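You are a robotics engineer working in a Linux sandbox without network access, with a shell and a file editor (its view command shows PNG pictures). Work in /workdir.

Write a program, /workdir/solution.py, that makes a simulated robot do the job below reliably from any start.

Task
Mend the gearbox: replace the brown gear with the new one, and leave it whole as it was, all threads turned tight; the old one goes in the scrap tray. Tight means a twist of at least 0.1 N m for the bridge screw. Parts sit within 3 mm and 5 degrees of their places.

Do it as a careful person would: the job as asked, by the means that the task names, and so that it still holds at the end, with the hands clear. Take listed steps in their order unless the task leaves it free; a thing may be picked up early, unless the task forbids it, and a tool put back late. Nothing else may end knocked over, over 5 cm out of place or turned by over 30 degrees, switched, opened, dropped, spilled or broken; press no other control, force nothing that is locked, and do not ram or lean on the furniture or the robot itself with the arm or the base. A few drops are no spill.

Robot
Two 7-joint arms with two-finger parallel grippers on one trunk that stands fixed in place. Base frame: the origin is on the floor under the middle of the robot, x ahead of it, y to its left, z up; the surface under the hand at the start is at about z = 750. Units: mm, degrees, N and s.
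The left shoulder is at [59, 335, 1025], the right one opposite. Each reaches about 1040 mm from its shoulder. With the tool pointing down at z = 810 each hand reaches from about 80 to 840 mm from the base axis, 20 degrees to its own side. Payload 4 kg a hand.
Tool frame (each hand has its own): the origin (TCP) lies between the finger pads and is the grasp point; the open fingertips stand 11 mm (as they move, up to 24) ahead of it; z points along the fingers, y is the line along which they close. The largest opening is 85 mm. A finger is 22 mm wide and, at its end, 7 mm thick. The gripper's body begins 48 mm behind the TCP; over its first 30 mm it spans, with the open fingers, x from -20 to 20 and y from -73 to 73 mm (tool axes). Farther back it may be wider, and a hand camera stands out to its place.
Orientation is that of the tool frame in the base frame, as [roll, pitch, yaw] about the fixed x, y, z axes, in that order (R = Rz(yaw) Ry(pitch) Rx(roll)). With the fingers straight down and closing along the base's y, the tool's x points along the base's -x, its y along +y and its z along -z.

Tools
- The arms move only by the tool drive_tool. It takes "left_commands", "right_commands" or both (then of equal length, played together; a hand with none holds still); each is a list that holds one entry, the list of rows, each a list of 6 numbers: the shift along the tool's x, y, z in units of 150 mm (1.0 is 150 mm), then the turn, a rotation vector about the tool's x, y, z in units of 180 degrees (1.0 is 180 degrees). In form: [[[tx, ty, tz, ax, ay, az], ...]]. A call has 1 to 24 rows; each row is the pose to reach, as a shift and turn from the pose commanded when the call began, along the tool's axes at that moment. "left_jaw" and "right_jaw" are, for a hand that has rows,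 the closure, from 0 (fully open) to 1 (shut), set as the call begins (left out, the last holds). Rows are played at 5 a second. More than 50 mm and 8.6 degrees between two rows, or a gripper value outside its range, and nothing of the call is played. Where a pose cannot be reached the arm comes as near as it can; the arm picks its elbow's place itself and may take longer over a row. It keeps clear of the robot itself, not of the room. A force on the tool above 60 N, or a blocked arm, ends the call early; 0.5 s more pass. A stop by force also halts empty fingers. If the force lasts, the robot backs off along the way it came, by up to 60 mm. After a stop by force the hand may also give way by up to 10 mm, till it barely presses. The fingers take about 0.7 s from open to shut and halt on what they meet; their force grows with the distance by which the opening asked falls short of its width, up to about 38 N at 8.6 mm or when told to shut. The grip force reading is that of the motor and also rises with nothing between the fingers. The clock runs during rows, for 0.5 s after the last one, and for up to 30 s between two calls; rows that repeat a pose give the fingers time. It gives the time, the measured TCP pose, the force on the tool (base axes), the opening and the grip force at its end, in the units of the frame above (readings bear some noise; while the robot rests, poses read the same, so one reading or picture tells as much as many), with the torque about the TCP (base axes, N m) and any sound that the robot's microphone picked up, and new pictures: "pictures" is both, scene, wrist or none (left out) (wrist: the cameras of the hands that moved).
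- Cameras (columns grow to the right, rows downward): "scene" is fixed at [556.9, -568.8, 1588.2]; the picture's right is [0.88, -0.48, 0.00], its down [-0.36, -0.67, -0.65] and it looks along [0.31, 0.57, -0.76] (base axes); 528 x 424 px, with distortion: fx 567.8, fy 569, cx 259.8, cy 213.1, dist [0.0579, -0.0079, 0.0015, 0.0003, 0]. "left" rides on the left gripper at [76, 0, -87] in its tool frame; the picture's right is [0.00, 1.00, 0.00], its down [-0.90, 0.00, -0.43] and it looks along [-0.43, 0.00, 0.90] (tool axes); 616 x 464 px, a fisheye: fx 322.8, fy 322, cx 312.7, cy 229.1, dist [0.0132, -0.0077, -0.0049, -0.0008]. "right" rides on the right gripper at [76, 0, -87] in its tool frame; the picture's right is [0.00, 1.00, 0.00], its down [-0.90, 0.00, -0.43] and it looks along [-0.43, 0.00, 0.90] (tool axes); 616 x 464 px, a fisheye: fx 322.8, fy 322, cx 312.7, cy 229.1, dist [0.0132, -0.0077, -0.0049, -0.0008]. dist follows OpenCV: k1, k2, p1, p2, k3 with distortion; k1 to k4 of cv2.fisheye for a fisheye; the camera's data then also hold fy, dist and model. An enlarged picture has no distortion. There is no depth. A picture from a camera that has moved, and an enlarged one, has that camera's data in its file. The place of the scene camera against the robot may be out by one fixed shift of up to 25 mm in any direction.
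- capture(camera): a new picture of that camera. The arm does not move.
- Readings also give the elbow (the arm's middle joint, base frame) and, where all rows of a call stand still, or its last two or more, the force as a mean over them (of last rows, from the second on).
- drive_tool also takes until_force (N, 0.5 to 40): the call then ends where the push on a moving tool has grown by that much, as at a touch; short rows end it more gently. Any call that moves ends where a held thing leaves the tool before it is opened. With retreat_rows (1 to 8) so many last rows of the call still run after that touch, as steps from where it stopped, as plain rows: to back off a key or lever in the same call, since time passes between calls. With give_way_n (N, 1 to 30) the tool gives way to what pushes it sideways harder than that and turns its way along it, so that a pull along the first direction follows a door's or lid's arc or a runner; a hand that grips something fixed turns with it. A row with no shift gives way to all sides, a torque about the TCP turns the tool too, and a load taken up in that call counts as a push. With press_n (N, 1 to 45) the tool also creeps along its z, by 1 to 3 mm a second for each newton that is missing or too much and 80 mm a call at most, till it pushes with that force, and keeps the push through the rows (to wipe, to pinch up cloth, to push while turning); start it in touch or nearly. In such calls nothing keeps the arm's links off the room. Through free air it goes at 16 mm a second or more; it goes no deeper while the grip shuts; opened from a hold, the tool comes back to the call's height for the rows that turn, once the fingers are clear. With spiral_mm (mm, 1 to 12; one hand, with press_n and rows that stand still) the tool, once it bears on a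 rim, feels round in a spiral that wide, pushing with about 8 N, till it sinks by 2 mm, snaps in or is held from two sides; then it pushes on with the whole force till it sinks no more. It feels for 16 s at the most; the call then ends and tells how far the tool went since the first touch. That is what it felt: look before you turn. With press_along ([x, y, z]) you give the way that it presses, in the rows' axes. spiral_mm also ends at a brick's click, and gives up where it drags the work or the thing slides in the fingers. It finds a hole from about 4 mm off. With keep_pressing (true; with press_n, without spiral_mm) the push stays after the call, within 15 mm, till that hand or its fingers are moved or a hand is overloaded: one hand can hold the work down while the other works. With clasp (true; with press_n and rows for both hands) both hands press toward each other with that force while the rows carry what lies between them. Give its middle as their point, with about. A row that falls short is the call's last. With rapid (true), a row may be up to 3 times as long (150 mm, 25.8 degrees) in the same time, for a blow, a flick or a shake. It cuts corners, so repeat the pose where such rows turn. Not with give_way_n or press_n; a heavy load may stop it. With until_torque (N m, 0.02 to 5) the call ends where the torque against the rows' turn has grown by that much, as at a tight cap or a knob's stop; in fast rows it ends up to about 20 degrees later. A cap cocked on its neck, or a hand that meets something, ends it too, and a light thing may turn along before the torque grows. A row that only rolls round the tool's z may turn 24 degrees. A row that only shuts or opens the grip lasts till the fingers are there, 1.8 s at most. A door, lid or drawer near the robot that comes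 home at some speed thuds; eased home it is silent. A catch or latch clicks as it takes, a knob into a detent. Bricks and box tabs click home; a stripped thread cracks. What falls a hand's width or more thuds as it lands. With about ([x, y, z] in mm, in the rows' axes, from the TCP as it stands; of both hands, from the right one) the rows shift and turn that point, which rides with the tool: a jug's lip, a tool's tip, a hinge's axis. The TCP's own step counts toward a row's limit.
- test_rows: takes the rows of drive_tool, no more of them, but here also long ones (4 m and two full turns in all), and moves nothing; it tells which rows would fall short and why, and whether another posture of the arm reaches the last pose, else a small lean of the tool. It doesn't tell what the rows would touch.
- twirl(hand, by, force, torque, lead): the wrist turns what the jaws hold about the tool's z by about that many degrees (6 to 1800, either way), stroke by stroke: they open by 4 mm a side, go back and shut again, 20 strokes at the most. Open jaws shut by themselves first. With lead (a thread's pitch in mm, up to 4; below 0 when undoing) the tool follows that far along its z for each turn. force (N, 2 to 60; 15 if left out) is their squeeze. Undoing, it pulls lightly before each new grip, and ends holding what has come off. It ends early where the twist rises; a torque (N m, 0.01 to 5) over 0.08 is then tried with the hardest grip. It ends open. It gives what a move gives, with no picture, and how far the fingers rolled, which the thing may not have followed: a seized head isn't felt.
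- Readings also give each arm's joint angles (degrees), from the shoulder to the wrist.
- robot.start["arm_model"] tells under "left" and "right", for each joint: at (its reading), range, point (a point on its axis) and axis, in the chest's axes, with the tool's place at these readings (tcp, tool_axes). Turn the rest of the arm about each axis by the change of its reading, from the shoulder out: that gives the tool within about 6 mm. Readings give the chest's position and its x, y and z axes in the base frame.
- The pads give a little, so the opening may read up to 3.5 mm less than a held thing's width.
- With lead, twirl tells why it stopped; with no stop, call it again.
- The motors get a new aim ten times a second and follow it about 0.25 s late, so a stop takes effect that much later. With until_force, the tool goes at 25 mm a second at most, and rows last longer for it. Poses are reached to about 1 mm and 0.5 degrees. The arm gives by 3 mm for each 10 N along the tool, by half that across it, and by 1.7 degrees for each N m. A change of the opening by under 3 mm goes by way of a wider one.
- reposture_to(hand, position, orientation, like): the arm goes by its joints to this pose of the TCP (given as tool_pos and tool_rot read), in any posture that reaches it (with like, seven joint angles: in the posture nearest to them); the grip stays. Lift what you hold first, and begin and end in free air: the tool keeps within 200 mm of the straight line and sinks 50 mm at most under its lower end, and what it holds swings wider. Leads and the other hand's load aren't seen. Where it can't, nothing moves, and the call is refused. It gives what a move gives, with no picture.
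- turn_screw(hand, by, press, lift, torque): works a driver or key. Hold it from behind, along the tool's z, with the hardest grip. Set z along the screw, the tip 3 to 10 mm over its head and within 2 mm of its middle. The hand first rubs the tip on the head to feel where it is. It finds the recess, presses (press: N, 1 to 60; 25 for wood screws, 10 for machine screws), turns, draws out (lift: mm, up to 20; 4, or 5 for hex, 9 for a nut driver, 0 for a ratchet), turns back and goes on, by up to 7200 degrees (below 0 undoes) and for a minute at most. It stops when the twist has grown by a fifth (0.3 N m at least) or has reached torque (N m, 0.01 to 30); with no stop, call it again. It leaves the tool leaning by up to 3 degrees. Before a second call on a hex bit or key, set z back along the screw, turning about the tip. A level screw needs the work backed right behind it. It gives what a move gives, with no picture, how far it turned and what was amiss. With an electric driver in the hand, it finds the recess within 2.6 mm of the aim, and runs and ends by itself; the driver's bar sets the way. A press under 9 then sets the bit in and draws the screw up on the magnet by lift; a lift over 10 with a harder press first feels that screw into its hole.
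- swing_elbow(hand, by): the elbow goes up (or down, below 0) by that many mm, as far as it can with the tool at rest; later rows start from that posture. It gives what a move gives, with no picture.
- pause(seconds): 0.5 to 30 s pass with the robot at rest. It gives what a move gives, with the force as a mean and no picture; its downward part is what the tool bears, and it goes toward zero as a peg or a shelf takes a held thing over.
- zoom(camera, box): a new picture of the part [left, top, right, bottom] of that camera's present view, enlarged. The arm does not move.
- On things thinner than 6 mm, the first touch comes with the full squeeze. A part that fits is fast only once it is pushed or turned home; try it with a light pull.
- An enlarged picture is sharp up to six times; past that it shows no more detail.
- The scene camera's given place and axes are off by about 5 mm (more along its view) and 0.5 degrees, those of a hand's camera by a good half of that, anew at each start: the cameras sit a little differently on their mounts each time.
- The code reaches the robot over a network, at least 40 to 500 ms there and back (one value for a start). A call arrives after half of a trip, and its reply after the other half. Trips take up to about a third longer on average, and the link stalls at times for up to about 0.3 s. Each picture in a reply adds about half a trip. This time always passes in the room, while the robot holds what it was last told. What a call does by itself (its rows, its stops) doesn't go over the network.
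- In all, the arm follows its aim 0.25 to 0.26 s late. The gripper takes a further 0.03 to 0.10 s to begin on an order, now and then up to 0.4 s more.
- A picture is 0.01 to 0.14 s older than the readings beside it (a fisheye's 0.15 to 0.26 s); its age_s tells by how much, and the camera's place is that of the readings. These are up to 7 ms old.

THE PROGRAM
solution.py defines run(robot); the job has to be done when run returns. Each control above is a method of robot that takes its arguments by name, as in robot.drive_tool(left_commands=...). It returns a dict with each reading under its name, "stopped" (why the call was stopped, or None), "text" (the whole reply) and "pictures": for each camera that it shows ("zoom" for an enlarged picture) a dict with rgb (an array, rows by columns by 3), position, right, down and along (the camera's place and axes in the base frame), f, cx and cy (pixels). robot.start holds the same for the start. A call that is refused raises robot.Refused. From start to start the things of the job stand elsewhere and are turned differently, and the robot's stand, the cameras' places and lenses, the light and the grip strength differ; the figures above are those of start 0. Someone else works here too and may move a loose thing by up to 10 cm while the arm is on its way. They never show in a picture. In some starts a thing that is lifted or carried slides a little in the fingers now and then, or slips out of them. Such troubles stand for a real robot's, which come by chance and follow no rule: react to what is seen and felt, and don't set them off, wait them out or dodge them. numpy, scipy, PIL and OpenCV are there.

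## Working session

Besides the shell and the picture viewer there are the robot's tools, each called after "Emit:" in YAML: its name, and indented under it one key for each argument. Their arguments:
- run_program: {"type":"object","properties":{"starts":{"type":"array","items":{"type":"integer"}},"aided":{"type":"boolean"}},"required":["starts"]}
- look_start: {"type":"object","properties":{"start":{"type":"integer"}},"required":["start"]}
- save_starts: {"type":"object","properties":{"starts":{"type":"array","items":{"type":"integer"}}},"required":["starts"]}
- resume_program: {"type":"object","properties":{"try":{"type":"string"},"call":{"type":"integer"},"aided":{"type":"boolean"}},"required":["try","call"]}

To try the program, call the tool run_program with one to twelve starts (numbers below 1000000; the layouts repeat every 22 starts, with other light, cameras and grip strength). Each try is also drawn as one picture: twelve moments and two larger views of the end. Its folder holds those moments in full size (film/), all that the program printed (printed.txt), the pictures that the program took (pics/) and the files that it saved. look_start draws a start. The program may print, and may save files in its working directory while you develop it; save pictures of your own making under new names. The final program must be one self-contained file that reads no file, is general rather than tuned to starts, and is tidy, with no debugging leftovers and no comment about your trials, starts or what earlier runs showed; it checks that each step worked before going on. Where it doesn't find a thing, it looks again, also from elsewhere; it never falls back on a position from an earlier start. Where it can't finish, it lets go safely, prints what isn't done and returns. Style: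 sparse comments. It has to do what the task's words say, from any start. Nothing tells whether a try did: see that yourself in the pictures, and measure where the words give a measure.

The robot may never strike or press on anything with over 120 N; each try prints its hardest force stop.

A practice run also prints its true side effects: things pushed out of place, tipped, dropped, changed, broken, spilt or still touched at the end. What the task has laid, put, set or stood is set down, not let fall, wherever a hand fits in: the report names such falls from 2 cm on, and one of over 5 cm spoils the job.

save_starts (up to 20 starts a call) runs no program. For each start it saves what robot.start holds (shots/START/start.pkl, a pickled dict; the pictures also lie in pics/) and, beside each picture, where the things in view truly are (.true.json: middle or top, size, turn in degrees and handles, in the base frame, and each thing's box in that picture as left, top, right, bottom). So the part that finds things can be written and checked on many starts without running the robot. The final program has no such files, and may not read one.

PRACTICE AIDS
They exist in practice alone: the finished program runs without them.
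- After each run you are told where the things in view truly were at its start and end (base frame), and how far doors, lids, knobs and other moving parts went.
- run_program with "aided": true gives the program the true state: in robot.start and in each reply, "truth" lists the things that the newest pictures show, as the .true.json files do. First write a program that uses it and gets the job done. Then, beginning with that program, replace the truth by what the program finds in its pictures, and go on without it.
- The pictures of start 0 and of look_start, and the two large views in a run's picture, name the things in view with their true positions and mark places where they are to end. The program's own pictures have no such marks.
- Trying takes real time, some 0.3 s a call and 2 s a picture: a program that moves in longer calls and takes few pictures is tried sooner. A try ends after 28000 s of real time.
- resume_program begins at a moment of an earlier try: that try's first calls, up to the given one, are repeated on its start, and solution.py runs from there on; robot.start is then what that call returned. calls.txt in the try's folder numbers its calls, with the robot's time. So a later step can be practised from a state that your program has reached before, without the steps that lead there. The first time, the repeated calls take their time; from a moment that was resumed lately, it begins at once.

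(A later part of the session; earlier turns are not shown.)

```bash
cd /workdir && cat src/e_job.py
```

```text
STROKE = 312.0
SCREW_HEAD, SCREW_OPENING = 10.6, 16.0
TIGHT = 0.16  # N m, with a margin over what is asked
COARSE, FINE = (6, 5, 4, 3, 2, 1.5, 1, 0.7, 0.5, 0.4), (2.5, 1.8, 1.2, 0.8, 0.6, 0.5, 0.4)


class Job:
    def __init__(self, robot):
        self.left, self.right = Arm(robot, "left"), Arm(robot, "right")
        self.arm = self.right
        self.box = None
        self.places = {}  # where parts were last seen or put
        self.mounted = [OLD, BLUE]

    def steps(self):
        return [("find the gearbox", self.find_gearbox),
                ("undo the first screw", lambda: self.undo(SCREWS[1])),
                ("undo the second screw", lambda: self.undo(SCREWS[0])),
                ("lay the bridge aside", self.remove_bridge),
                ("lay the blue gear aside", self.remove_blue),
                ("put the brown gear in the scrap tray", self.scrap_old),
                ("fit the new gear", lambda: self.install(NEW, self.right)),
                ("fit the blue gear", lambda: self.install(BLUE, self.left)),
                ("put the bridge back", self.replace_bridge),
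                ("tighten the first screw", lambda: self.tighten(SCREWS[0])),
                ("tighten the second screw", lambda: self.tighten(SCREWS[1]))]

    # Seeing

    def use(self, arm):
        (self.left if arm is self.right else self.right).park()
        self.arm = arm
        if arm.box is None:
            self.survey(arm)
        return arm

    def find_gearbox(self):
        self.left.park()
        for x, y in ((620, -40), (620, -220), (560, 120), (480, -80), (760, -80)):
            self.right.travel(self.right.viewpoint(np.array([x, y, 850.0]), 280), 85, rest=1)
            view = self.right.capture()
            for pose, wide, long in red_oblongs(view, Pose((x, y, TABLE + 99)), 330):
                if 15 < wide < 42 and 135 < long < 190:
                    ends = [blueness(view.plan(pose @ Pose((0, s * OUTPUT_AXLE, -19)), 24, 2)[1]) > 0.4 for s in (1, -1)]
                    self.box = pose.moved(0, UP * 180 * (ends[1].sum() > ends[0].sum()))
                    self.use(self.right)
                    return
        raise Mishap("no red bridge in sight")

    def survey(self, arm):
        """Three views of the whole gearbox give its pose and the error of this hand's camera mount."""
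        middle, out = self.box.p, arm.outward(self.box.p)
        lean = np.linalg.norm(swing(-arm.viewpoint(middle, 195, out, 0).R[:, 2]))
        views = [arm.look(middle, 110, 195, out + aside, lean + more, out)
                 for aside, more in ((-70 * arm.side, 0), (0, 30), (70 * arm.side, 0))]
        arm.mount[:] = 0
        pose = fit(views, BRIDGE, self.box, (15, 15, 3, 0, 0, 5), (14, 11, 8, 6, 4, 3))[0]
        pose, share, mount = fit(views, GEARBOX, pose, (10, 10, 10, 0, 0, 5), COARSE, (2, 2, 4, 0.15, 0.15, 0.03))
        if share < 0.55:
            raise Mishap("the gearbox is not seen clearly")
        arm.mount[:], arm.box, self.box = mount, pose, pose

    def track(self, view, shape, others=()):
        """The gearbox has a little play in its nest, so it is measured anew before each fine move."""
        arm = self.arm
        others = list(others) + [(gear, arm.box @ gear.seat) for gear in self.mounted]
        pose, share, _ = fit([view], shape, arm.box, (1.5, 1.5, 0.1, 0, 0, 0.5), (4, 3) + FINE, others=others)
        if share < 0.45:
            raise Mishap("the gearbox is not seen clearly")
        arm.box = pose

    def inspect(self, shape):
        arm = self.arm
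        view = arm.look(arm.box.at(UP * -10), 100, 190, arm.box.yaw, 20)
        self.track(view, shape)
        return view

    def seated(self, view, gear):
        """The gear's pose if it sits home on its axle."""
        seat = self.arm.box @ gear.seat
        above = [(BLUE, self.arm.box @ BLUE.seat)] if gear is not BLUE and BLUE in self.mounted else []
        pose, share = locate_gear([view], gear, seat, 2, others=above)
        return pose if share > 0.45 and np.linalg.norm(pose.p - seat.p) < 3 and pose.tilt < 4 else None

    def find_gear(self, gear):
        arm = self.arm
        if gear in self.mounted:
            pose = self.seated(self.inspect(FRAME), gear)
            if pose is not None:
                return pose
            self.mounted.remove(gear)
        stations = [self.box.at([x, y * arm.side, BOARD_TOP]) for x, y in ((50, 190), (100, 0), (20, 330), (-90, 100), (50, -190))]
        for station in ([self.places[gear].p] if gear in self.places else []) + stations:
            view = arm.look(station, 170, 280, self.box.yaw, 25)
            for place in gear_candidates(view, Pose(np.r_[station[:2], TABLE + 14]), 190, gear):
                pose, share = locate_gear([arm.zoom(place, 60)], gear, Pose(place - UP * gear.face), 12, 21, (3, 3, 5, 4, 4, 4))
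                if share > 0.55:
                    self.places[gear] = pose
                    return pose
        raise Mishap(f"the {gear.name} is not in sight")

    def board_view(self):
        """A view of the board's free half, beside the motor's end of the gearbox."""
        plane = self.arm.box @ Pose((-30, 180, BOARD_TOP))
        return self.arm.look(plane.p, 160, 290, self.box.yaw, 25), plane

    def free_spot(self, radius):
        view, plane = self.board_view()
        points, bare, seen = bare_board(view, plane, 150)
        room = cv2.distanceTransform(np.pad(bare & seen, 1).astype(np.uint8), cv2.DIST_L2, 5)[1:-1, 1:-1]
        if room.max() < radius + 2:
            raise Mishap("no free place on the board")
        best = np.minimum(room, radius + 12) - 0.01 * np.linalg.norm(points - plane.p, axis=2)
        return points[np.unravel_index(best.argmax(), best.shape)]

    # Screws

    def screw_pose(self, y, height):
        """Fingertips round a screw at a height above the bridge, as upright as the reach allows."""
        arm = self.arm
        head = arm.box.at([0, y, height])
        for lean in np.arange(0, 12, 0.5):
            R = attitude(heading_of(arm.aim.R), lean, arm.outward(head))
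            pose = Pose(head - R[:, 2] * tip_reach(SCREW_HEAD), R)
            if arm.reaches(pose):
                break
        return pose

    def touch(self, y, gap, expected):
        """How far above the bridge, as it is seen, the fingertips meet something."""
        arm = self.arm
        arm.go(self.screw_pose(y, expected + 14), gap)
        if arm.go(self.screw_pose(y, expected + 4), step=2.5, until_force=4):
            arm.go(self.screw_pose(y, expected - 5), step=0.8, until_force=3)
        return arm.tool.p[2] - self.screw_pose(y, 0).p[2]

    def take_screw(self, y):
        """Bring the nearer hand's open fingers round a screw; gives the height at which they touch the bridge."""
        head = self.box.at([0, y, 0])
        arm = self.use(min((self.left, self.right), key=lambda a: np.linalg.norm(head - a.shoulder)))
        arm.travel(arm.within_reach(Pose(head + UP * 65, attitude(-25 * arm.side))), 85, rest=2)
        self.track(arm.zoom(arm.box.at([0, y / 3, 0]), 110), GEARBOX)
        floor = self.touch(y, SCREW_OPENING, 0)
        if abs(floor) > 3:
            raise Mishap("the fingers did not come down beside the screw")
        arm.go(self.screw_pose(y, floor + 1.5))
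        return floor

    def wind_back(self, way, y, height):
        """Open, and roll to where a stroke begins; way is 1 for tightening, -1 for undoing."""
        arm = self.arm
        sink = arm.aim.p[2] - self.screw_pose(y, height).p[2]
        arm.roll(-way * STROKE / 2 - arm.side * arm.wrist, sink, SCREW_OPENING)

    def leave_screw(self, y):
        self.arm.jaw(SCREW_OPENING)
        self.arm.go(self.screw_pose(y, 20))
        self.arm.roll(-self.arm.side * self.arm.wrist + 1e-3)

    def on_head(self):
        return abs(self.arm.gap - SCREW_HEAD) < 2

    def undo(self, y):
        """Turn a screw until it lifts freely, and leave it standing in the bridge."""
        floor, arm = self.take_screw(y), self.arm
        for stroke in range(14):
            self.wind_back(-1, y, floor + min(0.2 + 0.3 * stroke, 1.0))
            arm.roll(-STROKE, -0.3 * min(stroke, 3), 0, until_torque=1)
            if stroke >= 6 and self.on_head() and self.lifts_freely():
                return self.leave_screw(y)
        raise Mishap("the screw does not come free")

    def lifts_freely(self):
        arm, start = self.arm, self.arm.aim
        free = all(arm.go(start.moved(UP * rise), rest=4) and arm.force[2] > -1.5 for rise in (2, 3.5))
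        arm.go(start.moved(UP * -0.5))
        return free

    def head_height(self, y, floor):
        self.leave_screw(y)
        height = self.touch(y, 0, floor + 4) - floor
        self.arm.go(self.screw_pose(y, 20))
        return height

    def tighten(self, y):
        floor, arm = self.take_screw(y), self.arm
        for stroke in range(16):
            self.wind_back(1, y, floor + np.clip(2.7 - 0.4 * stroke, 0.5, 1.5))
            arm.jaw(0)
            if not arm.roll(STROKE, 0.9 if stroke < 5 else 0.3, until_torque=0.07) and stroke >= 5:
                if self.head_height(y, floor) < 4.7:
                    break
                arm.go(self.screw_pose(y, 14), SCREW_OPENING)
                arm.go(self.screw_pose(y, floor + 1), step=3)
        else:
            raise Mishap("the screw does not draw home")
        arm.go(self.screw_pose(y, 14), SCREW_OPENING)
        for torque in (0.08, 0.1, 0.12, 0.14, 0.14, 0.16):
            arm.go(self.screw_pose(y, floor + 0.3), SCREW_OPENING, step=3, rest=2)
            arm.jaw(0)
            arm.roll(36, per_row=1.5, until_torque=torque)
            arm.roll(-20, 0, SCREW_OPENING)
        self.leave_screw(y)

    # Carrying

    def clearance(self, tool, gap, spare):
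        """How near the hand comes to the gearbox, the part spare apart."""
        box = self.arm.box
        points = (box.inv() @ tool).at(hand_points(gap))
        plate = (np.c_[abs(points[:, :2]), points[:, 2]] - [38, 88, PLATE_TOP]).max(1).min()
        return min([plate, FRAME.distance(points)] + [g.distance(points - g.seat.p) for g in self.mounted if g is not spare])

    def easiest(self, options, tool_of, part):
        """The option whose tool pose is within reach, clear of the gearbox, and nearest to pointing outward."""
        arm = self.arm

        def cost(option):
            tool = tool_of(option)
            askew = abs(wrap(heading_of(tool.R) - arm.outward(tool.p)))
            return (max(arm.stretch(tool.moved(UP * 35)) - REACH + 5, 0) + (askew / 45) ** 2 + np.degrees(np.arccos(-tool.R[2, 2])) / 12
                    + 0.6 * max(7 - self.clearance(tool, part.width + 9, part), 0))

        return min(options, key=cost)

    def pick_gear(self, gear, pose, bound_for):
        """Take a gear by its pinion or hub; gives its pose in the tool's frame."""
        arm, on_axle = self.arm, gear in self.mounted
        out = attitude(arm.outward(bound_for)) @ attitude(0).T
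        leans = [a for a in range(12, 40, 3) if arm.reaches(Pose(bound_for + UP * 50, out) @ gear.grip(0, a - 3))] or [39]
        grips = [gear.grip(h, a) for h in range(15, 360, 30 if gear.pinion else 15) for a in leans
                 if abs(wrap(pose.yaw + h - arm.outward(pose.p))) < 100]
        grip = self.easiest(grips, lambda g: pose @ g, gear)
        if not on_axle:
            arm.travel((pose @ grip).moved(UP * 60), 85, rest=2)
            again, share = locate_gear([arm.zoom(pose.at(UP * 12), 55)], gear, pose, 8, 7)
            if share < 0.5 or np.linalg.norm(again.p - pose.p) > 8:
                raise Mishap(f"the {gear.name} has moved")
            pose = again @ Pose.level((0, 0, 0), round((again.inv() @ pose).yaw / self.symmetry(gear)) * self.symmetry(gear))
        arm.travel(pose @ Pose(UP * 30) @ grip, gear.width + 9)
        arm.go(pose @ grip, step=2.5, until_force=5)
        if np.linalg.norm(arm.tool.p - (pose @ grip).p) > 3.5:
            raise Mishap(f"the fingers met something above the {gear.name}")
        arm.close_on(gear)
        held = arm.held = arm.tool.inv() @ pose
        if on_axle:
            if not arm.shift(UP * (AXLE_TOP - gear.seat.p[2] + 6), step=4, until_force=15):
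                raise Mishap(f"the {gear.name} sticks on its axle")
            self.mounted.remove(gear)
        else:
            uphill = unit(UP - pose.R[:, 2] * pose.R[2, 2]) * 6 * (pose.tilt > 4)
            arm.shift(uphill + UP * 1.5, step=3)
            arm.shift(UP * 25, step=8)
        return held

    @staticmethod
    def symmetry(gear):
        return 90.0 if gear.pinion else 360.0 / gear.teeth

    def set_down(self, part, place, held):
        """Lower a part until it is borne, and let go; tells how far above its place that was."""
        arm = self.arm
        tool = place @ held.inv()
        arm.travel(tool.moved(UP * 25))
        if arm.go(tool.moved(UP * 5), step=4, until_force=5):
            arm.go(tool.moved(UP * -8), step=1.0, until_force=3)
        self.places[part] = arm.tool @ held
        arm.release()
        arm.shift(UP * 35)
        return self.places[part].p[2] - place.p[2]

    def lay_gear(self, gear, point, held):
        place = self.easiest([Pose.level(point, yaw) for yaw in range(0, 360, 10)], lambda p: p @ held.inv(), gear)
        self.set_down(gear, place, held)

    def thread_on(self, tool, above, twists=()):
        """Lower a part from above its axle to the tool's seated pose; tells whether it got there."""
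        arm = self.arm
        arm.settle(tool.moved(UP * (above + 3)))
        if not arm.go(tool.moved(UP * (above - 7 if above > 10 else -2)), step=1.0, until_force=7) and arm.tool.p[2] - tool.p[2] > above - 3:
            return False
        for twist in (tool,) + tuple(twists):
            left = arm.tool.p[2] - tool.p[2]
            if twist is not tool:
                arm.go(twist.moved(UP * (left + 1)))
            if above > 10:
                arm.go(twist.moved(UP * -3), step=1.4, until_force=7)
            if arm.tool.p[2] - tool.p[2] < 2:
                return True
        return False

    # Gears

    def remove_blue(self):
        self.use(self.left)
        spot = self.free_spot(BLUE.radius)
        self.lay_gear(BLUE, spot, self.pick_gear(BLUE, self.find_gear(BLUE), spot))

    def find_tray(self):
        arm = self.arm
        stations = [self.box.at([x, y, BOARD_TOP]) for x, y in ((30, 250), (30, 380), (120, 250), (-60, 250))]
        for station in stations:
            view = arm.look(station - self.box.R[:, 0] * 70 * (arm.load is not None), 200, 290, self.box.yaw, 25)
            for pose, wide, long in red_oblongs(view, Pose(station + UP * 25), 200):
                if 88 < wide and long < 125:
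                    return pose.moved(UP * -21)
        raise Mishap("the scrap tray is not in sight")

    def scrap_old(self):
        arm = self.use(self.left)
        held = self.pick_gear(OLD, self.find_gear(OLD), self.box.at([0, 330, BOARD_TOP]))
        tray = self.find_tray()
        self.lay_gear(OLD, tray.p, held)
        pose, share = locate_gear([arm.zoom(tray.p, 70)], OLD, self.places[OLD], 10)
        if share < 0.35 or np.linalg.norm(pose.p - tray.p) > 20:
            raise Mishap("the brown gear does not lie in the tray")

    def meshing_yaw(self, gear):
        """The turn, in the gearbox's frame, at which a gear's teeth fall between those of the pinion that drives it."""
        arm, view = self.arm, self.inspect(FRAME)
        if gear is NEW:
            score, pinion = best_ring(view, arm.box @ Pose((0, MOTOR_SHAFT, -29)), 2, 12, np.array([1.0, 0.0, -1.0]))
            pinion = pinion if score > 0.3 else None
        else:
            pinion = self.seated(view, NEW)
        if pinion is None:
            raise Mishap("the driving pinion is not seen")
        return 90 - wrap(pinion.yaw - arm.box.yaw + 90, 30) * 12 / gear.teeth + 180 / gear.teeth

    def install(self, gear, arm):
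        self.use(arm)
        mesh, pitch = self.meshing_yaw(gear), 360 / gear.teeth
        held = self.pick_gear(gear, self.find_gear(gear), arm.box.at(gear.seat.p))
        above = AXLE_TOP - gear.seat.p[2]

        def tool(yaw):
            return arm.box @ Pose.level(gear.seat.p, yaw) @ held.inv()

        yaw = self.easiest(mesh + pitch * np.arange(gear.teeth), tool, gear)
        for _ in range(5):
            arm.travel(tool(yaw).moved(UP * (above + 10)), rest=2)
            view = arm.zoom(arm.box.at(gear.seat.p + UP * 25), 95)
            pose, share = locate_gear([view], gear, view.tool @ held, 8, 14)
            if share < 0.45:
                raise Mishap(f"the {gear.name} is not seen between the fingers")
            self.track(view, FRAME, [(gear, pose)])
            yaw += pitch * round((held.inv() @ view.tool.inv() @ pose).yaw / pitch)
            held = view.tool.inv() @ pose
            if self.thread_on(tool(yaw), above, [tool(yaw + a) for a in (3, -3, 6)]):
                break
            arm.shift(UP * (tool(yaw).p[2] + above + 10 - arm.aim.p[2]), step=6)
        else:
            raise Mishap(f"the {gear.name} does not go onto its axle")
        arm.release()
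        arm.shift(UP * 35)
        self.mounted.append(gear)
        if self.seated(self.inspect(FRAME), gear) is None:
            raise Mishap(f"the {gear.name} does not sit home")

    # The bridge

    def pick_bridge(self, pose, bound_for):
        arm = self.arm
        for lean in range(18, 46, 3):
            R = attitude(-90, lean)
            grip = Pose([0, -15, 11 * np.sin(np.radians(lean)) - 11.3] - R[:, 2] * tip_reach(BRIDGE.width), R)
            if all(arm.reaches((p @ grip).moved(UP * 30)) for p in (pose, bound_for)):
                break
        arm.travel((pose @ grip).moved(UP * 45), 60, rest=2)
        pose, share, _ = fit([arm.zoom(pose.at([0, -15, 0]), 90)], BRIDGE, pose, (3, 3, 0.3, 0, 0, 2), COARSE)
        if share < 0.5:
            raise Mishap("the bridge has moved")
        arm.go((pose @ grip).moved(UP * 22), BRIDGE.width + 10)
        arm.go(pose @ grip, step=2.0, until_force=4)
        if np.linalg.norm(arm.tool.p - (pose @ grip).p) > 3.5:
            raise Mishap("the fingers met something above the bridge")
        arm.close_on(BRIDGE)
        held = arm.held = arm.tool.inv() @ pose
        if not arm.shift(UP * 20, step=1.5, until_force=10):
            arm.go(pose @ held.inv(), step=1.5, until_force=10)
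            arm.release()
            raise Mishap("the bridge is held down")
        return held

    def remove_bridge(self):
        arm = self.use(self.left)
        view, plane = self.board_view()
        rests = find_rests(view, plane.moved(UP * 8), 150)
        if rests is None:
            raise Mishap("the bridge's rests are not in sight")
        place = Pose(rests + UP * 6, arm.box.R)
        self.set_down(BRIDGE, place, self.pick_bridge(arm.box, place))

    def replace_bridge(self):
        arm = self.use(self.left)
        held = self.pick_bridge(self.places[BRIDGE], arm.box)
        for _ in range(5):
            arm.travel((arm.box @ held.inv()).moved(UP * 19), rest=2)
            view = arm.zoom(arm.box.at([0, -20, 0]), 95)
            pose, share, _ = fit([view], BRIDGE, view.tool @ held, (3, 3, 2, 2, 0.05, 1), COARSE)
            if share < 0.5:
                raise Mishap("the bridge is not seen between the fingers")
            self.track(view, FRAME, [(BRIDGE, pose)])
            held = view.tool.inv() @ pose
            if self.thread_on(arm.box @ held.inv(), 8):
                break
            arm.shift(UP * 14, step=4)
        else:
            raise Mishap("the bridge does not go onto the axles")
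        arm.release()
        arm.shift(UP * 35)
        self.inspect(GEARBOX)

    # The screwdriver

    def find_driver(self):
        arm = self.arm
        stations = [self.box.at([x, y, BOARD_TOP]) for x, y in ((-70, -170), (-50, 30), (60, -200), (100, 0), (0, 200))]
        for station in stations:
            view = arm.look(station, 170, 280, self.box.yaw, 25)
            fits = [fit([view], DRIVER, guess, (6, 6, 5, 2, 2, 6), COARSE)[:2]
                    for guess in driver_guesses(view, Pose(np.r_[station[:2], TABLE + 22]), 200)]
            pose, share = max(fits, key=lambda f: f[1])
            if share > 0.25:
                return pose, view
        raise Mishap("the screwdriver is not in sight")

    def pick_driver(self):
        heads = [self.box.at([0, y, 0]) for y in SCREWS]
        arm = self.use(min((self.left, self.right), key=lambda a: max(abs(np.linalg.norm((h - a.shoulder)[:2]) - 680) for h in heads)))
        pose, view = self.find_driver()
        arm.travel((pose @ DRIVER_GRIP).moved(UP * 60), 85, rest=2)
        close = arm.zoom(pose.p, 110)
        again, share, _ = fit([close], DRIVER, pose, (4, 4, 2, 1, 1, 3), COARSE)
        if share < 0.3:
            raise Mishap("the screwdriver has moved")
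        pose = fit([view, close], DRIVER, again, (2, 2, 4, 1, 1, 1), FINE)[0]
        self.places.setdefault(DRIVER, pose)
        arm.go((pose @ DRIVER_GRIP).moved(UP * 30), DRIVER.width + 14)
        arm.go(pose @ DRIVER_GRIP, step=3, until_force=5)
        arm.close_on(DRIVER)
        arm.held = arm.tool.inv() @ pose
        arm.shift(UP * 30, step=8)

    def over_screw(self, y, heading):
        """Measure the bit against the bare board, then the head; gives the driver's pose with its tip on the head."""
        arm = self.arm
        head = arm.box.at([0, y, 4])
        arm.carry(Pose.level(arm.box.at([-85, y, 30 - TIP]), heading), rest=2)
        view = arm.zoom((arm.tool @ arm.held).at(UP * (TIP + 35)), 40)
        pose, share, _ = fit([view], BIT, view.tool @ arm.held, (0.7, 0.7, 0.3, 3, 3, 0), COARSE)
        if share < 0.3:
            raise Mishap("the screwdriver's tip is not seen")
        arm.held = view.tool.inv() @ pose
        arm.carry(Pose.level(head + UP * (25 - TIP), heading), rest=2)
        view = arm.zoom(head, 40)
        pose, share, _ = fit([view], HEAD, arm.box @ Pose((0, y, 0)), (2, 2, 0, 0, 0, 0), (4, 3) + FINE,
                             others=[(DRIVER, view.tool @ arm.held)])
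        if share < 0.3:
            raise Mishap("the screw's head is not seen")
        return Pose.level(pose.at(UP * (4 - TIP)), heading)

    def recover(self):
        """Get clear of the work with empty fingers."""
        arm = self.arm
        if arm.load is None:
            arm.jaw(min(arm.gap + 6, 85))
        arm.go(arm.within_reach(arm.aim.moved(UP * max(CLEAR - arm.aim.p[2], 1))), step=8, until_force=20)
        if arm.load is BRIDGE:
            self.set_down(BRIDGE, self.places[BRIDGE], arm.held)
        elif arm.load is not None:
            self.lay_gear(arm.load, self.free_spot(arm.load.radius), arm.held)


def run(robot):
    job = Job(robot)
    steps = job.steps()
    for i, (name, step) in enumerate(steps):
        for _ in range(3):
            try:
                step()
                break
            except Mishap as trouble:
                print(f"Could not {name}: {trouble}")
                job.recover()
        else:
            print("Not done: " + "; ".join(name for name, _ in steps[i:]))
            break
    job.arm.park()
```

```bash
cd /workdir && cat tight.py && python tight.py 014 | cut -c1-260; ls runs | tr '\n' ' '; ls runs/014_start9
```

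```text
import re,sys,glob
for d in sorted(glob.glob(f'runs/{sys.argv[1]}_*')):
    t=open(d+'/log.txt').read()
    for st in ('STEP 9','STEP 10'):
        if st not in t: continue
        part=t.split(st+' ')[1].split('STEP')[0]
        out=[];g=[]
        for l in part.split('\n'):
            m=re.search(r' ([lr]) n(\d+) \[(.*?)\] e .* gap (\S+) (\S+) q \[(.*?)\] (.*)',l)
            if not m: continue
            th=re.search(r"until_torque': ([\d.]+)",l)
            if th:
                stop='T' if 'torque grew' in l else 'L' if 'left the tool' in l else '?' if 'stopped' in l else '-'
                row=re.search(r'in row (\d+)',l)
                out.append((th.group(1)[1:] if th.group(1)!='0.07' else '')+stop+(row.group(1) if row else '')); g.append(float(m.group(5))); h=m.group(1)
            elif 'until_force' in l and float(m.group(4))<2 and 'stopped' in l: out.append(f"h{float(m.group(3).split()[2])-873.1:.1f}")
        print(d[9:],st[5:],h,f'{sorted(g)[len(g)//2]:.0f}N',' '.join(out))
start0 9 l 38N - - - - - - T13 h3.9 .08T3 .1T4 .12T12 .14- .14T8 .16T18
start0 10 r 38N - - - - T10 - T9 h4.1 .08- .1- .12- .14- .14- .16-
start1 9 l 28N - - - - - - T13 h3.7 .08T2 .1T9 .12T18 .14- .14- .16-
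start1 10 r 28N - - T13 - - - T13 h3.7 .08T3 .1- .12T19 .14T17 .14- .16-
start11 9 l 33N - - - - - - T13 h3.6 .08T2 .1T15 .12T15 .14T21 .14T14 .16-
start11 10 r 33N - - - - - - T13 h3.7 .08T3 .1T3 .12T7 .14T17 .14- .16-
start13 9 r 41N - - - - - - T13 h3.7 .08T2 .1- .12T24 .14T15 .14T17 .16-
start13 10 r 41N T9 - - T7 T3 T3 h6.9 T3 h6.8 T2 h6.8 T12 h5.9 - - T9 h3.8 .08- .1T5 .12T8 .14T19 .14T14 .16T18
start14 9 l 26N - - - - T12 - - T3 h3.7 .08T7 .1T12 .12T17 .14- .14- .16-
start14 10 r 26N T11 T13 - - T11 - - T7 h3.9 .08T4 .1- .12- .14- .14- .16-
start2 9 l 39N T8 - T10 T3 T3 T3 h7.5 - - - - T7 h3.6 .08T11 .1- .12T5 .14- .14T8 .16-
start2 10 l 39N T2 T2 T2 T2 T3 T3 h9.5 T13 h8.6 T2 h8.2 - T13 h6.6 - - - L3 h3.8 .08T15 .1T16 .12T16 .14T20 .14T15 .16-
start3 9 l 39N - - T13 - T3 T4 h6.0 - - T10 h3.9 .08T14 .1T15 .12T16 .14- .14T11 .16-
start3 10 r 39N - - - - - - T13 h3.7 .08- .1T4 .12T16 .14T15 .14T14 .16-
start5 9 l 40N - - - - T7 T2 h5.7 T3 h5.7 T3 h5.7 - - T4 h3.8 .08T6 .1T3 .12T3 .14- .14T8 .16-
start5 10 r 40N - - T12 - T3 T4 h6.0 - T5 h4.9 - T4 h3.8 .08- .1T24 .12T5 .14T15 .14T15 .16T17
start6 9 l 44N - - - - - T10 h4.7 - T4 h3.7 .08T9 .1T3 .12T4 .14T3 .14- .16-
start6 10 r 44N - - - T11 T3 T3 h6.3 T10 h5.4 - - T6 h3.6 .08T4 .1T7 .12T14 .14T16 .14T15 .16T15
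start9 9 l 22N - T4 T3 T2 T2 T3 h8.3 T3 h8.1 T13 h7.2 - T8 h5.9 T12 h5.1 T3 h5.4 - T13 h3.7 .08T8 .1T18 .12- .14- .14- .16-
start9 10 l 22N - - - - T2 T3 h6.1 - - T11 h3.6 .08T2 .1T9 .12- .14- .14- .16-
003_start0 004_start0 005_start0 006_start0 007_start0 008_start0 009_start0 010_start14 010_start17 010_start19 010_start2 011_start0 011_start14 011_start17 011_start2 011_start4 011_start8 012_start17 012_start4 012_start8 013_start17 013_start8 014_start0 014_start1 014_start11 014_start13 014_start14 014_start2 014_start3 014_start5 014_start6 014_start9 015_start8 016_start3 016_start4 016_start8 016_start9 017_start3 017_start4 017_start8 017_start9 018_start4 018_start9 019_start20 019_start4 019_start9 020_start3 020_start4 021_start20 021_start3 021_start4 021_start9 022_start20 calls.txt
film
film.png
log.txt
pic000.pkl
pic001.pkl
pic002.pkl
pic003.pkl
pic004.pkl
pic005.pkl
pic006.pkl
pic007.pkl
pic008.pkl
pic009.pkl
pic010.pkl
pic011.pkl
pic012.pkl
pic013.pkl
pic014.pkl
pic015.pkl
pic016.pkl
pic017.pkl
pic018.pkl
pic019.pkl
pic020.pkl
pic021.pkl
pic022.pkl
pic023.pkl
pic024.pkl
pic025.pkl
pic026.pkl
pic027.pkl
pic028.pkl
pic029.pkl
pic030.pkl
pic031.pkl
pic032.pkl
pics
printed.txt
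solution.py
state0.txt
state1.txt
state10.txt
state2.txt
state3.txt
state4.txt
state5.txt
state6.txt
state7.txt
state8.txt
state9.txt
```

```bash
cd /workdir && cat dev.py; grep -h "^TR" runs/021_start9/log.txt | cut -c1-220 | head -50
```

```text
import pickle,glob,os
for f in sorted(glob.glob('/workdir/src/[a-d]*.py')): exec(open(f).read())
np.set_printoptions(precision=2,suppress=True,linewidth=200)
def load(run,mounts=None):
    L=pickle.load(open(glob.glob(f'/workdir/runs/{run:03d}_*/log.pkl')[0],'rb'))
    mounts=mounts or {'left':np.zeros(6),'right':np.zeros(6)}
    V=[]
    for l in L:
        v=View(l['pic'],mounts[l['hand']],Pose(l['p'],l['R']),l['gap']); v.tag=l.get('tag'); v.truth=l.get('truth'); V.append(v)
    return V
def draw(v,shape,pose,k=2,edges=True):
    im=cv2.resize(v.rgb[:,:,::-1].astype(np.uint8),None,fx=k,fy=k,interpolation=cv2.INTER_CUBIC)
    e=find_edges(v,shape,pose,0.5)
    for u,w in zip(v.project(pose.at(e[0])),e[3]): cv2.circle(im,tuple(np.round(((u+.5)*k-.5)*8).astype(int)),8,(0,255,0) if w>0.3 else (255,0,255),-1,cv2.LINE_AA,3)
    return im
def grid(ims,out,cols=3):
    h=max(i.shape[0] for i in ims); w=max(i.shape[1] for i in ims)
    ims=[np.pad(i,((0,h-i.shape[0]),(0,w-i.shape[1]),(0,0))) for i in ims]
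    while len(ims)%cols: ims.append(ims[0]*0)
    cv2.imwrite('/workdir/v/'+out+'.png',np.vstack([np.hstack(ims[i:i+cols]) for i in range(0,len(ims),cols)]))
def show(p): return f"{p.p} yaw {p.yaw:.2f} tilt {p.tilt:.2f} {swing(p.R[:,2])[:2]}"

def pics(name,own=False):
    mounts={'left':np.zeros(6),'right':np.zeros(6)}; V=[]
    for f in sorted(glob.glob(glob.glob(f'/workdir/runs/{name}')[0]+'/pic[0-9]*.pkl')):
        l=pickle.load(open(f,'rb')); v=View(l['pic'],Pose(*l['told']) if 'told' in l else Pose(Pose(l['p'],l['R']).at(CAMERA),View.pose_of(l['pic']).R),l['mount'] if own else mounts[l['hand']],Pose(*l.get('tool',(l['p'],l['R']))),l['gap']); v.hand=l['hand']
        v.truth={t['name']:t for t in l['truth'] or []}; V.append(v)
    return V
def bgr(v): return v.rgb[:,:,::-1].astype(np.uint8)
TR touch z -1.0 psi 55 F [-1.3  1.6  0.3] T [0.01 0.05 0.02] 27.1 [(' screw', 844.0, -90.0, 0), (' screw', 844.0, -90.0, 0), ('driver', 953.0, -155.0, 87), (' frame', 803.0, -90.0, 0)]
TR press z -0.9 psi 55 F [-2.2  1.4  5.4] T [0.35 0.15 0.05] 27.1 [(' screw', 844.0, -90.0, 0), (' screw', 844.0, -90.0, 0), ('driver', 953.0, -152.0, 87), (' frame', 803.0, -90.0, 0)]
TR sweep z -1.2 psi 46 F [-1.4  1.8  7.7] T [0.3  0.11 0.01] 27.1 [(' screw', 844.0, -90.0, 0), (' screw', 844.0, -90.0, 0), ('driver', 953.0, -154.0, 86), (' frame', 803.0, -90.0, 0)]
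TR sweep z -1.1 psi 35 F [-1.2  1.2  7. ] T [ 0.22 -0.14 -0.02] 27.1 [(' screw', 844.0, -90.0, 0), (' screw', 844.0, -90.0, 0), ('driver', 953.0, -170.0, 87), (' frame', 803.0, -90.0, 0)]
TR sweep z -1.1 psi 25 F [-2.8  1.5  7.4] T [0.18 0.1  0.02] 27.1 [(' screw', 844.0, -90.0, 0), (' screw', 844.0, -90.0, 0), ('driver', 953.0, -175.0, 87), (' frame', 803.0, -90.0, 0)]
TR sweep z -1.5 psi 15 F [-2.8  1.3  7.2] T [0.13 0.12 0.02] 27.1 [(' screw', 844.0, -90.0, 0), (' screw', 844.0, -90.0, 0), ('driver', 953.0, 175.0, 87), (' frame', 803.0, -90.0, 0)]
TR sweep z -2.5 psi 5 F [-0.4  0.6  7.2] T [ 0.01 -0.05  0.02] 27.1 [(' screw', 844.0, -89.0, 0), (' screw', 844.0, -90.0, 0), ('driver', 952.0, 169.0, 86), (' frame', 803.0, -90.0, 0)]
TR sweep z -2.3 psi -5 F [-1.6 -0.1  7.7] T [-0.11 -0.16  0.14] 27.1 [(' screw', 844.0, -96.0, 0), (' screw', 844.0, -90.0, 0), ('driver', 952.0, 161.0, 87), (' frame', 803.0, -90.0, 0)]
TR sweep z -2.5 psi -14 F [-1.3  0.6  6.5] T [-0.02  0.08  0.21] 27.1 [(' screw', 844.0, -106.0, 0), (' screw', 844.0, -90.0, 0), ('driver', 952.0, 150.0, 87), (' frame', 803.0, -90.0, 0)]
TR sweep z -2.7 psi -24 F [-2.   0.   8.3] T [0.   0.29 0.25] 27.1 [(' screw', 844.0, -115.0, 0), (' screw', 844.0, -90.0, 0), ('driver', 952.0, 144.0, 87), (' frame', 803.0, -90.0, 0)]
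TR sweep z -2.5 psi -35 F [-1.8  1.2  8.2] T [-0.16 -0.12  0.45] 27.1 [(' screw', 844.0, -124.0, 0), (' screw', 844.0, -90.0, 0), ('driver', 952.0, 141.0, 87), (' frame', 803.0, -90.0, 0)]
TR sweep z -2.9 psi -44 F [-0.5 -0.3  7.4] T [-0.02  0.11  0.37] 27.6 [(' screw', 844.0, -128.0, 0), (' screw', 844.0, -90.0, 0), ('driver', 952.0, 140.0, 87), (' frame', 803.0, -90.0, 0)]
TR STOP z -3.0 psi -47 F [-0.1 -0.1  0.2] T [-0.01  0.03  0.05] 28.1 [(' screw', 844.0, -128.0, 0), (' screw', 844.0, -90.0, 0), ('driver', 952.0, 137.0, 88), (' frame', 803.0, -90.0, 0)]
TR back z -3.1 psi -44 F [-0.1 -0.4  1. ] T [-0.12 -0.12  0.03] 28.1 [(' screw', 844.0, -128.0, 0), (' screw', 844.0, -90.0, 0), ('driver', 952.0, 140.0, 88), (' frame', 803.0, -90.0, 0)]
TR lift z -0.9 psi -44 F [ 0.8  0.9 -0.7] T [ 0.05  0.03 -0.06] 28.1 [(' screw', 844.0, -128.0, 0), (' screw', 844.0, -90.0, 0), ('driver', 954.0, 139.0, 88), (' frame', 803.0, -90.0, 0)]
TR lift z 0.8 psi -44 F [ 0.6 -0.4 -0.3] T [0.   0.   0.01] 28.1 [(' screw', 844.0, -128.0, 0), (' screw', 844.0, -90.0, 0), ('driver', 956.0, 141.0, 88), (' frame', 803.0, -90.0, 0)]
TR lift z 2.8 psi -44 F [-0.2  0.1 -1.3] T [ 0.   -0.03  0.04] 28.1 [(' screw', 844.0, -128.0, 0), (' screw', 844.0, -90.0, 0), ('driver', 958.0, 141.0, 88), (' frame', 803.0, -90.0, 0)]
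TR lift z 4.5 psi -44 F [ 0.1  0.6 -1.2] T [ 0.    0.01 -0.02] 28.1 [(' screw', 844.0, -128.0, 0), (' screw', 844.0, -90.0, 0), ('driver', 960.0, 141.0, 88), (' frame', 803.0, -90.0, 0)]
TR up z 30.3 psi -44 F [ 0.9  0.4 -1.8] T [0.03 0.   0.  ] 28.1 [(' screw', 844.0, -128.0, 0), (' screw', 844.0, -90.0, 0), ('driver', 985.0, 141.0, 88), (' frame', 803.0, -90.0, 0)]
TR touch z -1.9 psi 55 F [-0.1  0.7 -0.1] T [0.09 0.02 0.01] 28.1 [(' screw', 844.0, -128.0, 0), (' screw', 844.0, -90.0, 0), ('driver', 954.0, -140.0, 88), (' frame', 803.0, -90.0, 0)]
TR press z -2.2 psi 55 F [-2.5  1.7  6.6] T [0.33 0.15 0.07] 28.1 [(' screw', 844.0, -128.0, 0), (' screw', 844.0, -90.0, 0), ('driver', 953.0, -149.0, 88), (' frame', 803.0, -90.0, 0)]
TR sweep z -2.3 psi 46 F [0.3 3.2 5.5] T [ 0.31 -0.08  0.03] 28.1 [(' screw', 844.0, -128.0, 0), (' screw', 844.0, -90.0, 0), ('driver', 953.0, -157.0, 87), (' frame', 803.0, -90.0, 0)]
TR sweep z -2.3 psi 35 F [1.  2.  6.1] T [ 0.17 -0.21  0.02] 28.1 [(' screw', 844.0, -128.0, 0), (' screw', 844.0, -90.0, 0), ('driver', 953.0, -169.0, 88), (' frame', 803.0, -90.0, 0)]
TR sweep z -2.5 psi 25 F [0.4 0.4 5.7] T [ 0.02 -0.11  0.04] 28.1 [(' screw', 844.0, -128.0, 0), (' screw', 844.0, -90.0, 0), ('driver', 953.0, 174.0, 88), (' frame', 803.0, -90.0, 0)]
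TR sweep z -2.8 psi 15 F [0.4 0.7 6.4] T [-0.06 -0.14 -0.06] 28.1 [(' screw', 844.0, -128.0, 0), (' screw', 844.0, -90.0, 0), ('driver', 953.0, 167.0, 87), (' frame', 803.0, -90.0, 0)]
TR sweep z -3.5 psi 5 F [ 0.4 -1.5  5.4] T [-0.2  -0.12 -0.03] 28.1 [(' screw', 844.0, -128.0, 0), (' screw', 844.0, -90.0, 0), ('driver', 952.0, 156.0, 87), (' frame', 803.0, -90.0, 0)]
TR sweep z -3.4 psi -5 F [-1.1 -0.6  6.7] T [-0.32 -0.01  0.06] 28.1 [(' screw', 844.0, -128.0, 0), (' screw', 844.0, -97.0, 0), ('driver', 952.0, 149.0, 88), (' frame', 803.0, -90.0, 0)]
TR sweep z -3.2 psi -15 F [-3.9 -3.   7. ] T [-0.38  0.22  0.18] 28.1 [(' screw', 844.0, -128.0, 0), (' screw', 844.0, -106.0, 0), ('driver', 952.0, 142.0, 87), (' frame', 803.0, -90.0, 0)]
TR sweep z -3.6 psi -25 F [-1.6 -1.9  6.7] T [-0.34  0.19  0.25] 28.1 [(' screw', 844.0, -128.0, 0), (' screw', 844.0, -115.0, 0), ('driver', 952.0, 160.0, 87), (' frame', 803.0, -90.0, 0)]
TR sweep z -3.9 psi -34 F [ 0.8 -1.3  7.2] T [-0.23 -0.02  0.38] 28.1 [(' screw', 844.0, -128.0, 0), (' screw', 844.0, -122.0, 0), ('driver', 952.0, 160.0, 87), (' frame', 803.0, -90.0, 0)]
TR sweep z -4.0 psi -44 F [1.8 0.3 8.5] T [-0.07 -0.13  0.39] 27.2 [(' screw', 844.0, -128.0, 0), (' screw', 844.0, -122.0, 0), ('driver', 952.0, 148.0, 86), (' frame', 803.0, -90.0, 0)]
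TR sweep z -4.2 psi -54 F [-0.1  0.9  6.8] T [-0.01 -0.02  0.45] 27.2 [(' screw', 844.0, -128.0, 0), (' screw', 844.0, -126.0, 0), ('driver', 952.0, 135.0, 86), (' frame', 803.0, -90.0, 0)]
TR back z -4.2 psi -52 F [ 1.7 -0.6  7.8] T [-0.16 -0.19  0.02] 27.2 [(' screw', 844.0, -128.0, 0), (' screw', 844.0, -126.0, 0), ('driver', 952.0, 128.0, 86), (' frame', 803.0, -90.0, 0)]
TR lift z -4.2 psi -52 F [1.6 0.2 4.9] T [-0.11 -0.21  0.04] 27.2 [(' screw', 844.0, -128.0, 0), (' screw', 844.0, -126.0, 0), ('driver', 952.0, 128.0, 86), (' frame', 803.0, -90.0, 0)]
TR lift z -4.1 psi -52 F [ 2.3 -0.2  3.3] T [ 0.04 -0.17  0.06] 27.2 [(' screw', 844.0, -128.0, 0), (' screw', 844.0, -126.0, 0), ('driver', 952.0, 134.0, 87), (' frame', 803.0, -90.0, 0)]
TR lift z -4.0 psi -52 F [ 1.7  0.3 -0.2] T [ 0.07 -0.39  0.13] 27.2 [(' screw', 844.0, -128.0, 0), (' screw', 844.0, -126.0, 0), ('driver', 952.0, 124.0, 86), (' frame', 803.0, -90.0, 0)]
TR lift z -2.6 psi -52 F [-0.5  0.  -0.3] T [ 0.   -0.02  0.02] 27.2 [(' screw', 844.0, -128.0, 0), (' screw', 844.0, -126.0, 0), ('driver', 954.0, 127.0, 86), (' frame', 803.0, -90.0, 0)]
TR up z 22.0 psi -52 F [-0.1  0.  -0.6] T [ 0.01  0.02 -0.01] 27.2 [(' screw', 844.0, -128.0, 0), (' screw', 844.0, -126.0, 0), ('driver', 978.0, 127.0, 86), (' frame', 803.0, -90.0, 0)]
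```

```bash
cd /workdir && cat runs/014_start9/printed.txt | head -30; tail -5 runs/014_start9/calls.txt | cut -c1-300; sed -n '/STEP 10/,$p' runs/014_start9/log.txt | tail -32 | cut -c1-330
```

```text
0: 24s; 1: 128s; 2: 104s; 3: 27s; 4: 30s; 5: 29s; 6: 46s; 7: 41s; 8: 33s; 9: 269s; 10: 202s; 411 931.5 s drive_tool
412 932.5 s drive_tool
413 934.0 s drive_tool
414 934.8 s drive_tool
415 937.7 s drive_tool
 #384 867.5 l n12 [695.1   6.9 876.7] e [-0.04 -0.34 -0.  ] [0.2 0.2 0. ] F [-0.2  1.   0.7] T [-0.01  0.05 -0.02] gap 0.1 11.7 q [-23  93   8] {'until_force': 3} ["stopped in row 10 (left hand): the force on the tool changed by as much as was asked; the commanded pose now lies on the row's line, as far along as the tool go"]
 #385 868.5 l n1 [695.    6.6 893.4] e [ 0.04 -0.34  0.19] [ 0. -0. -0.] F [-0.3  0.2 -0.5] T [ 0.01 -0.02  0.  ] gap 0.1 17.5 q [-22  93   8]  
 #386 869.3 l n1 [694.3   7.6 886.7] e [-0.59  0.17 -0.23] [ 0.1 -0.1 -0. ] F [ 0.4 -0.3 -0.4] T [0.02 0.   0.  ] gap 16.0 0.2 q [-22  91   8]  
 #387 871.3 l n7 [695.4   7.7 873.3] e [ 0.2   0.22 -0.25] [ 0.1 -0.  -0. ] F [-0.2 -0.4  0.6] T [0.   0.02 0.  ] gap 16.0 0.2 q [-22  91   8]  
 #388 872.3 l n1 [695.1   7.1 873.3] e [-0.1  -0.38 -0.25] [-0.  0. -0.] F [-1.2 -1.   0. ] T [-0.04 -0.04  0.01] gap 10.9 21.7 q [-22  91   8]  
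 #389 873.2 l n24 [695.2   7.2 873.3] e [-0.   -0.28 -0.25] [-0.1  0.1  0. ] F [ 0.2 -1.4 -1. ] T [-0.04 -0.01 -0.01] gap 10.9 21.6 q [-22  91   9] {'until_torque': 0.08} ['stopped in row 2 (left hand): the torque grew by the amount asked; the commanded pose is now the measured one']
 #390 875.0 l n4 [695.9   7.5 873.4] e [ 0.7   0.02 -0.15] [ 0.1 -0.1  0.1] F [0.7 0.8 1. ] T [0.06 0.03 0.01] gap 16.6 0.0 q [-29  92 -10]  
 #391 876.2 l n3 [695.6   7.4 873.4] e [ 0.52  0.06 -0.3 ] [ 0.2 -0.1 -0.1] F [-0.9 -0.5  1.2] T [0.05 0.01 0.  ] gap 16.6 0.0 q [-29  92 -10]  
 #392 877.2 l n1 [695.3   6.8 873.5] e [ 0.22 -0.54 -0.2 ] [ 0.1 -0.1 -0.1] F [-0.5 -1.4  0.2] T [-0.01  0.01  0.02] gap 10.5 21.5 q [-29  92 -10]  
 #393 881.4 l n24 [694.8   6.9 873.5] e [-0.28 -0.44 -0.2 ] [0.1 0.1 0. ] F [0.6 0.2 0.8] T [-0.01 -0.03  0.03] gap 10.5 22.2 q [-28  92   2] {'until_torque': 0.1} ['stopped in row 9 (left hand): the torque grew by the amount asked; the commanded pose is now the measured one']
 #394 883.1 l n4 [694.7   6.9 874. ] e [-0.38 -0.44  0.3 ] [0.3 0.  0.5] F [ 0.4 -0.5 -0.3] T [-0.04 -0.03  0.02] gap 15.7 0.0 q [-29  92 -18]  
 #395 884.3 l n3 [694.8   7.1 873.8] e [-0.28 -0.24  0.1 ] [0.3 0.  0.3] F [-0.8  0.9  0.6] T [ 0.01 -0.05 -0.01] gap 15.7 0.0 q [-29  92 -18]  
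 #396 885.4 l n1 [694.8   6.8 873.9] e [-0.28 -0.54  0.2 ] [0.3 0.  0.3] F [ 0.2 -0.2 -0.1] T [ 0.07  0.08 -0.02] gap 10.5 21.2 q [-29  92 -18]  
 #397 894.7 l n24 [694.8   7.1 873.6] e [-0.28 -0.24 -0.1 ] [ 0.  -0.1  0.4] F [ 3.9 -1.5  1. ] T [-0.04 -0.03 -0.02] gap 11.0 21.9 q [-25  91  17] {'until_torque': 0.12} 
 #398 896.8 l n4 [694.2   7.7 873.3] e [-0.88  0.36 -0.4 ] [0.  0.3 0.3] F [0.1 0.5 0. ] T [0.05 0.02 0.  ] gap 16.3 0.2 q [-32  93  -2]  
 #399 898.0 l n3 [693.9   7.3 873.3] e [-1.18 -0.04 -0.4 ] [0.2 0.2 0.2] F [-0.1 -0.2  0.5] T [-0.03 -0.01  0.  ] gap 16.3 0.0 q [-32  92  -2]  
 #400 899.0 l n1 [693.9   7.3 873.3] e [-1.18 -0.04 -0.4 ] [0.1 0.3 0.2] F [-0.4 -0.9  0. ] T [-0.02 -0.04  0.  ] gap 10.5 21.9 q [-32  92  -1]  
 #401 906.8 l n24 [695.    7.1 873.6] e [-0.08 -0.24 -0.1 ] [ 0.  -0.1  0.2] F [-1.2 -1.4  0.3] T [ 0.   -0.04 -0.02] gap 10.5 21.7 q [-28  91  34] {'until_torque': 0.14} 
 #402 908.5 l n4 [695.3   7.6 874.1] e [0.22 0.26 0.4 ] [-0.1  0.1  0.2] F [-0.1  0.4  0.8] T [ 0.01 -0.01  0.  ] gap 15.8 0.0 q [-32  92  15]  
 #403 909.7 l n3 [695.2   7.4 874. ] e [0.12 0.06 0.3 ] [-0.  0.  0.] F [-0.7 -0.3  0.1] T [-0.01 -0.04 -0.03] gap 15.8 0.0 q [-32  92  15]  
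 #404 910.7 l n1 [695.    7.1 874.1] e [-0.08 -0.24  0.4 ] [-0.1  0.1  0. ] F [-1.7 -0.3  0.4] T [-0.01  0.03  0.  ] gap 10.7 22.1 q [-32  92  15]  
 #405 917.3 l n24 [695.1   7.3 873.6] e [ 0.02 -0.04 -0.1 ] [0.1 0.1 0.4] F [-0.3 -0.3  0. ] T [0.   0.   0.04] gap 10.3 21.7 q [-28  92  50] {'until_torque': 0.14} 
 #406 919.0 l n4 [695.5   7.3 873.4] e [ 0.42 -0.04 -0.3 ] [0.3 0.1 0.2] F [0.5 0.6 0.1] T [0.02 0.04 0.  ] gap 16.4 0.0 q [-33  93  30]  
 #407 920.2 l n3 [695.5   7.2 873.7] e [ 0.42 -0.14  0.  ] [0.2 0.1 0. ] F [-1.4 -0.7 -0.1] T [0.   0.02 0.04] gap 16.4 0.1 q [-33  93  31]  
 #408 921.2 l n1 [695.3   6.9 873.6] e [ 0.22 -0.44 -0.1 ] [0.2 0.1 0. ] F [-1.4 -0.1  0.6] T [ 0.02 -0.02  0.  ] gap 10.8 21.8 q [-33  93  31]  
 #409 929.0 l n24 [695.2   6.7 873.6] e [ 0.12 -0.64 -0.1 ] [ 0.3 -0.   0.4] F [ 0.1  2.4 -0.6] T [ 0.04 -0.02  0.07] gap 10.3 21.5 q [-29  92  66] {'until_torque': 0.16} 
 #410 930.8 l n4 [693.8   6.2 873.5] e [-1.28 -1.14 -0.2 ] [0.3 0.1 0.3] F [ 0.1  0.4 -0.1] T [ 0.01 -0.03  0.02] gap 15.5 0.1 q [-34  93  47]  
 #411 931.5 l n1 [694.1   6.7 873.4] e [-0.98 -0.64 -0.3 ] [0.3 0.1 0.1] F [-0.3  0.2 -0.3] T [-0.01  0.02 -0.01] gap 15.5 0.0 q [-34  93  47]  
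 #412 932.5 l n1 [693.6   8.1 891.8] e [-0.38  0.2  -0.33] [0.1 0.  0. ] F [-0.4  0.1  0.6] T [0.   0.   0.04] gap 15.5 0.1 q [-34  94  47]  
 #413 934.0 l n2 [695.1   6.8 892.4] e [ 1.12 -1.1   0.27] [0.2 0.  0.2] F [0.3 0.  1.1] T [0.04 0.   0.01] gap 15.5 0.0 q [-36  95  -1]  
 #414 934.8 l n1 [692.2  10.3 910.1] e [0.74 0.48 0.06] [0.1 0.  0.1] F [-1.2 -0.4 -0.5] T [-0.02  0.01  0.04] gap 15.8 0.0 q [-35  97  -1]  
 #415 937.7 l n10 [428.2 327.9 999.8] e [-1.23 -1.43 -0.14] [-0.2 -0.2  0.1] F [-0.5  0.6  0.1] T [-0.04 -0.03  0.04] gap 15.4 0.1 q [-14  56  41]  
```

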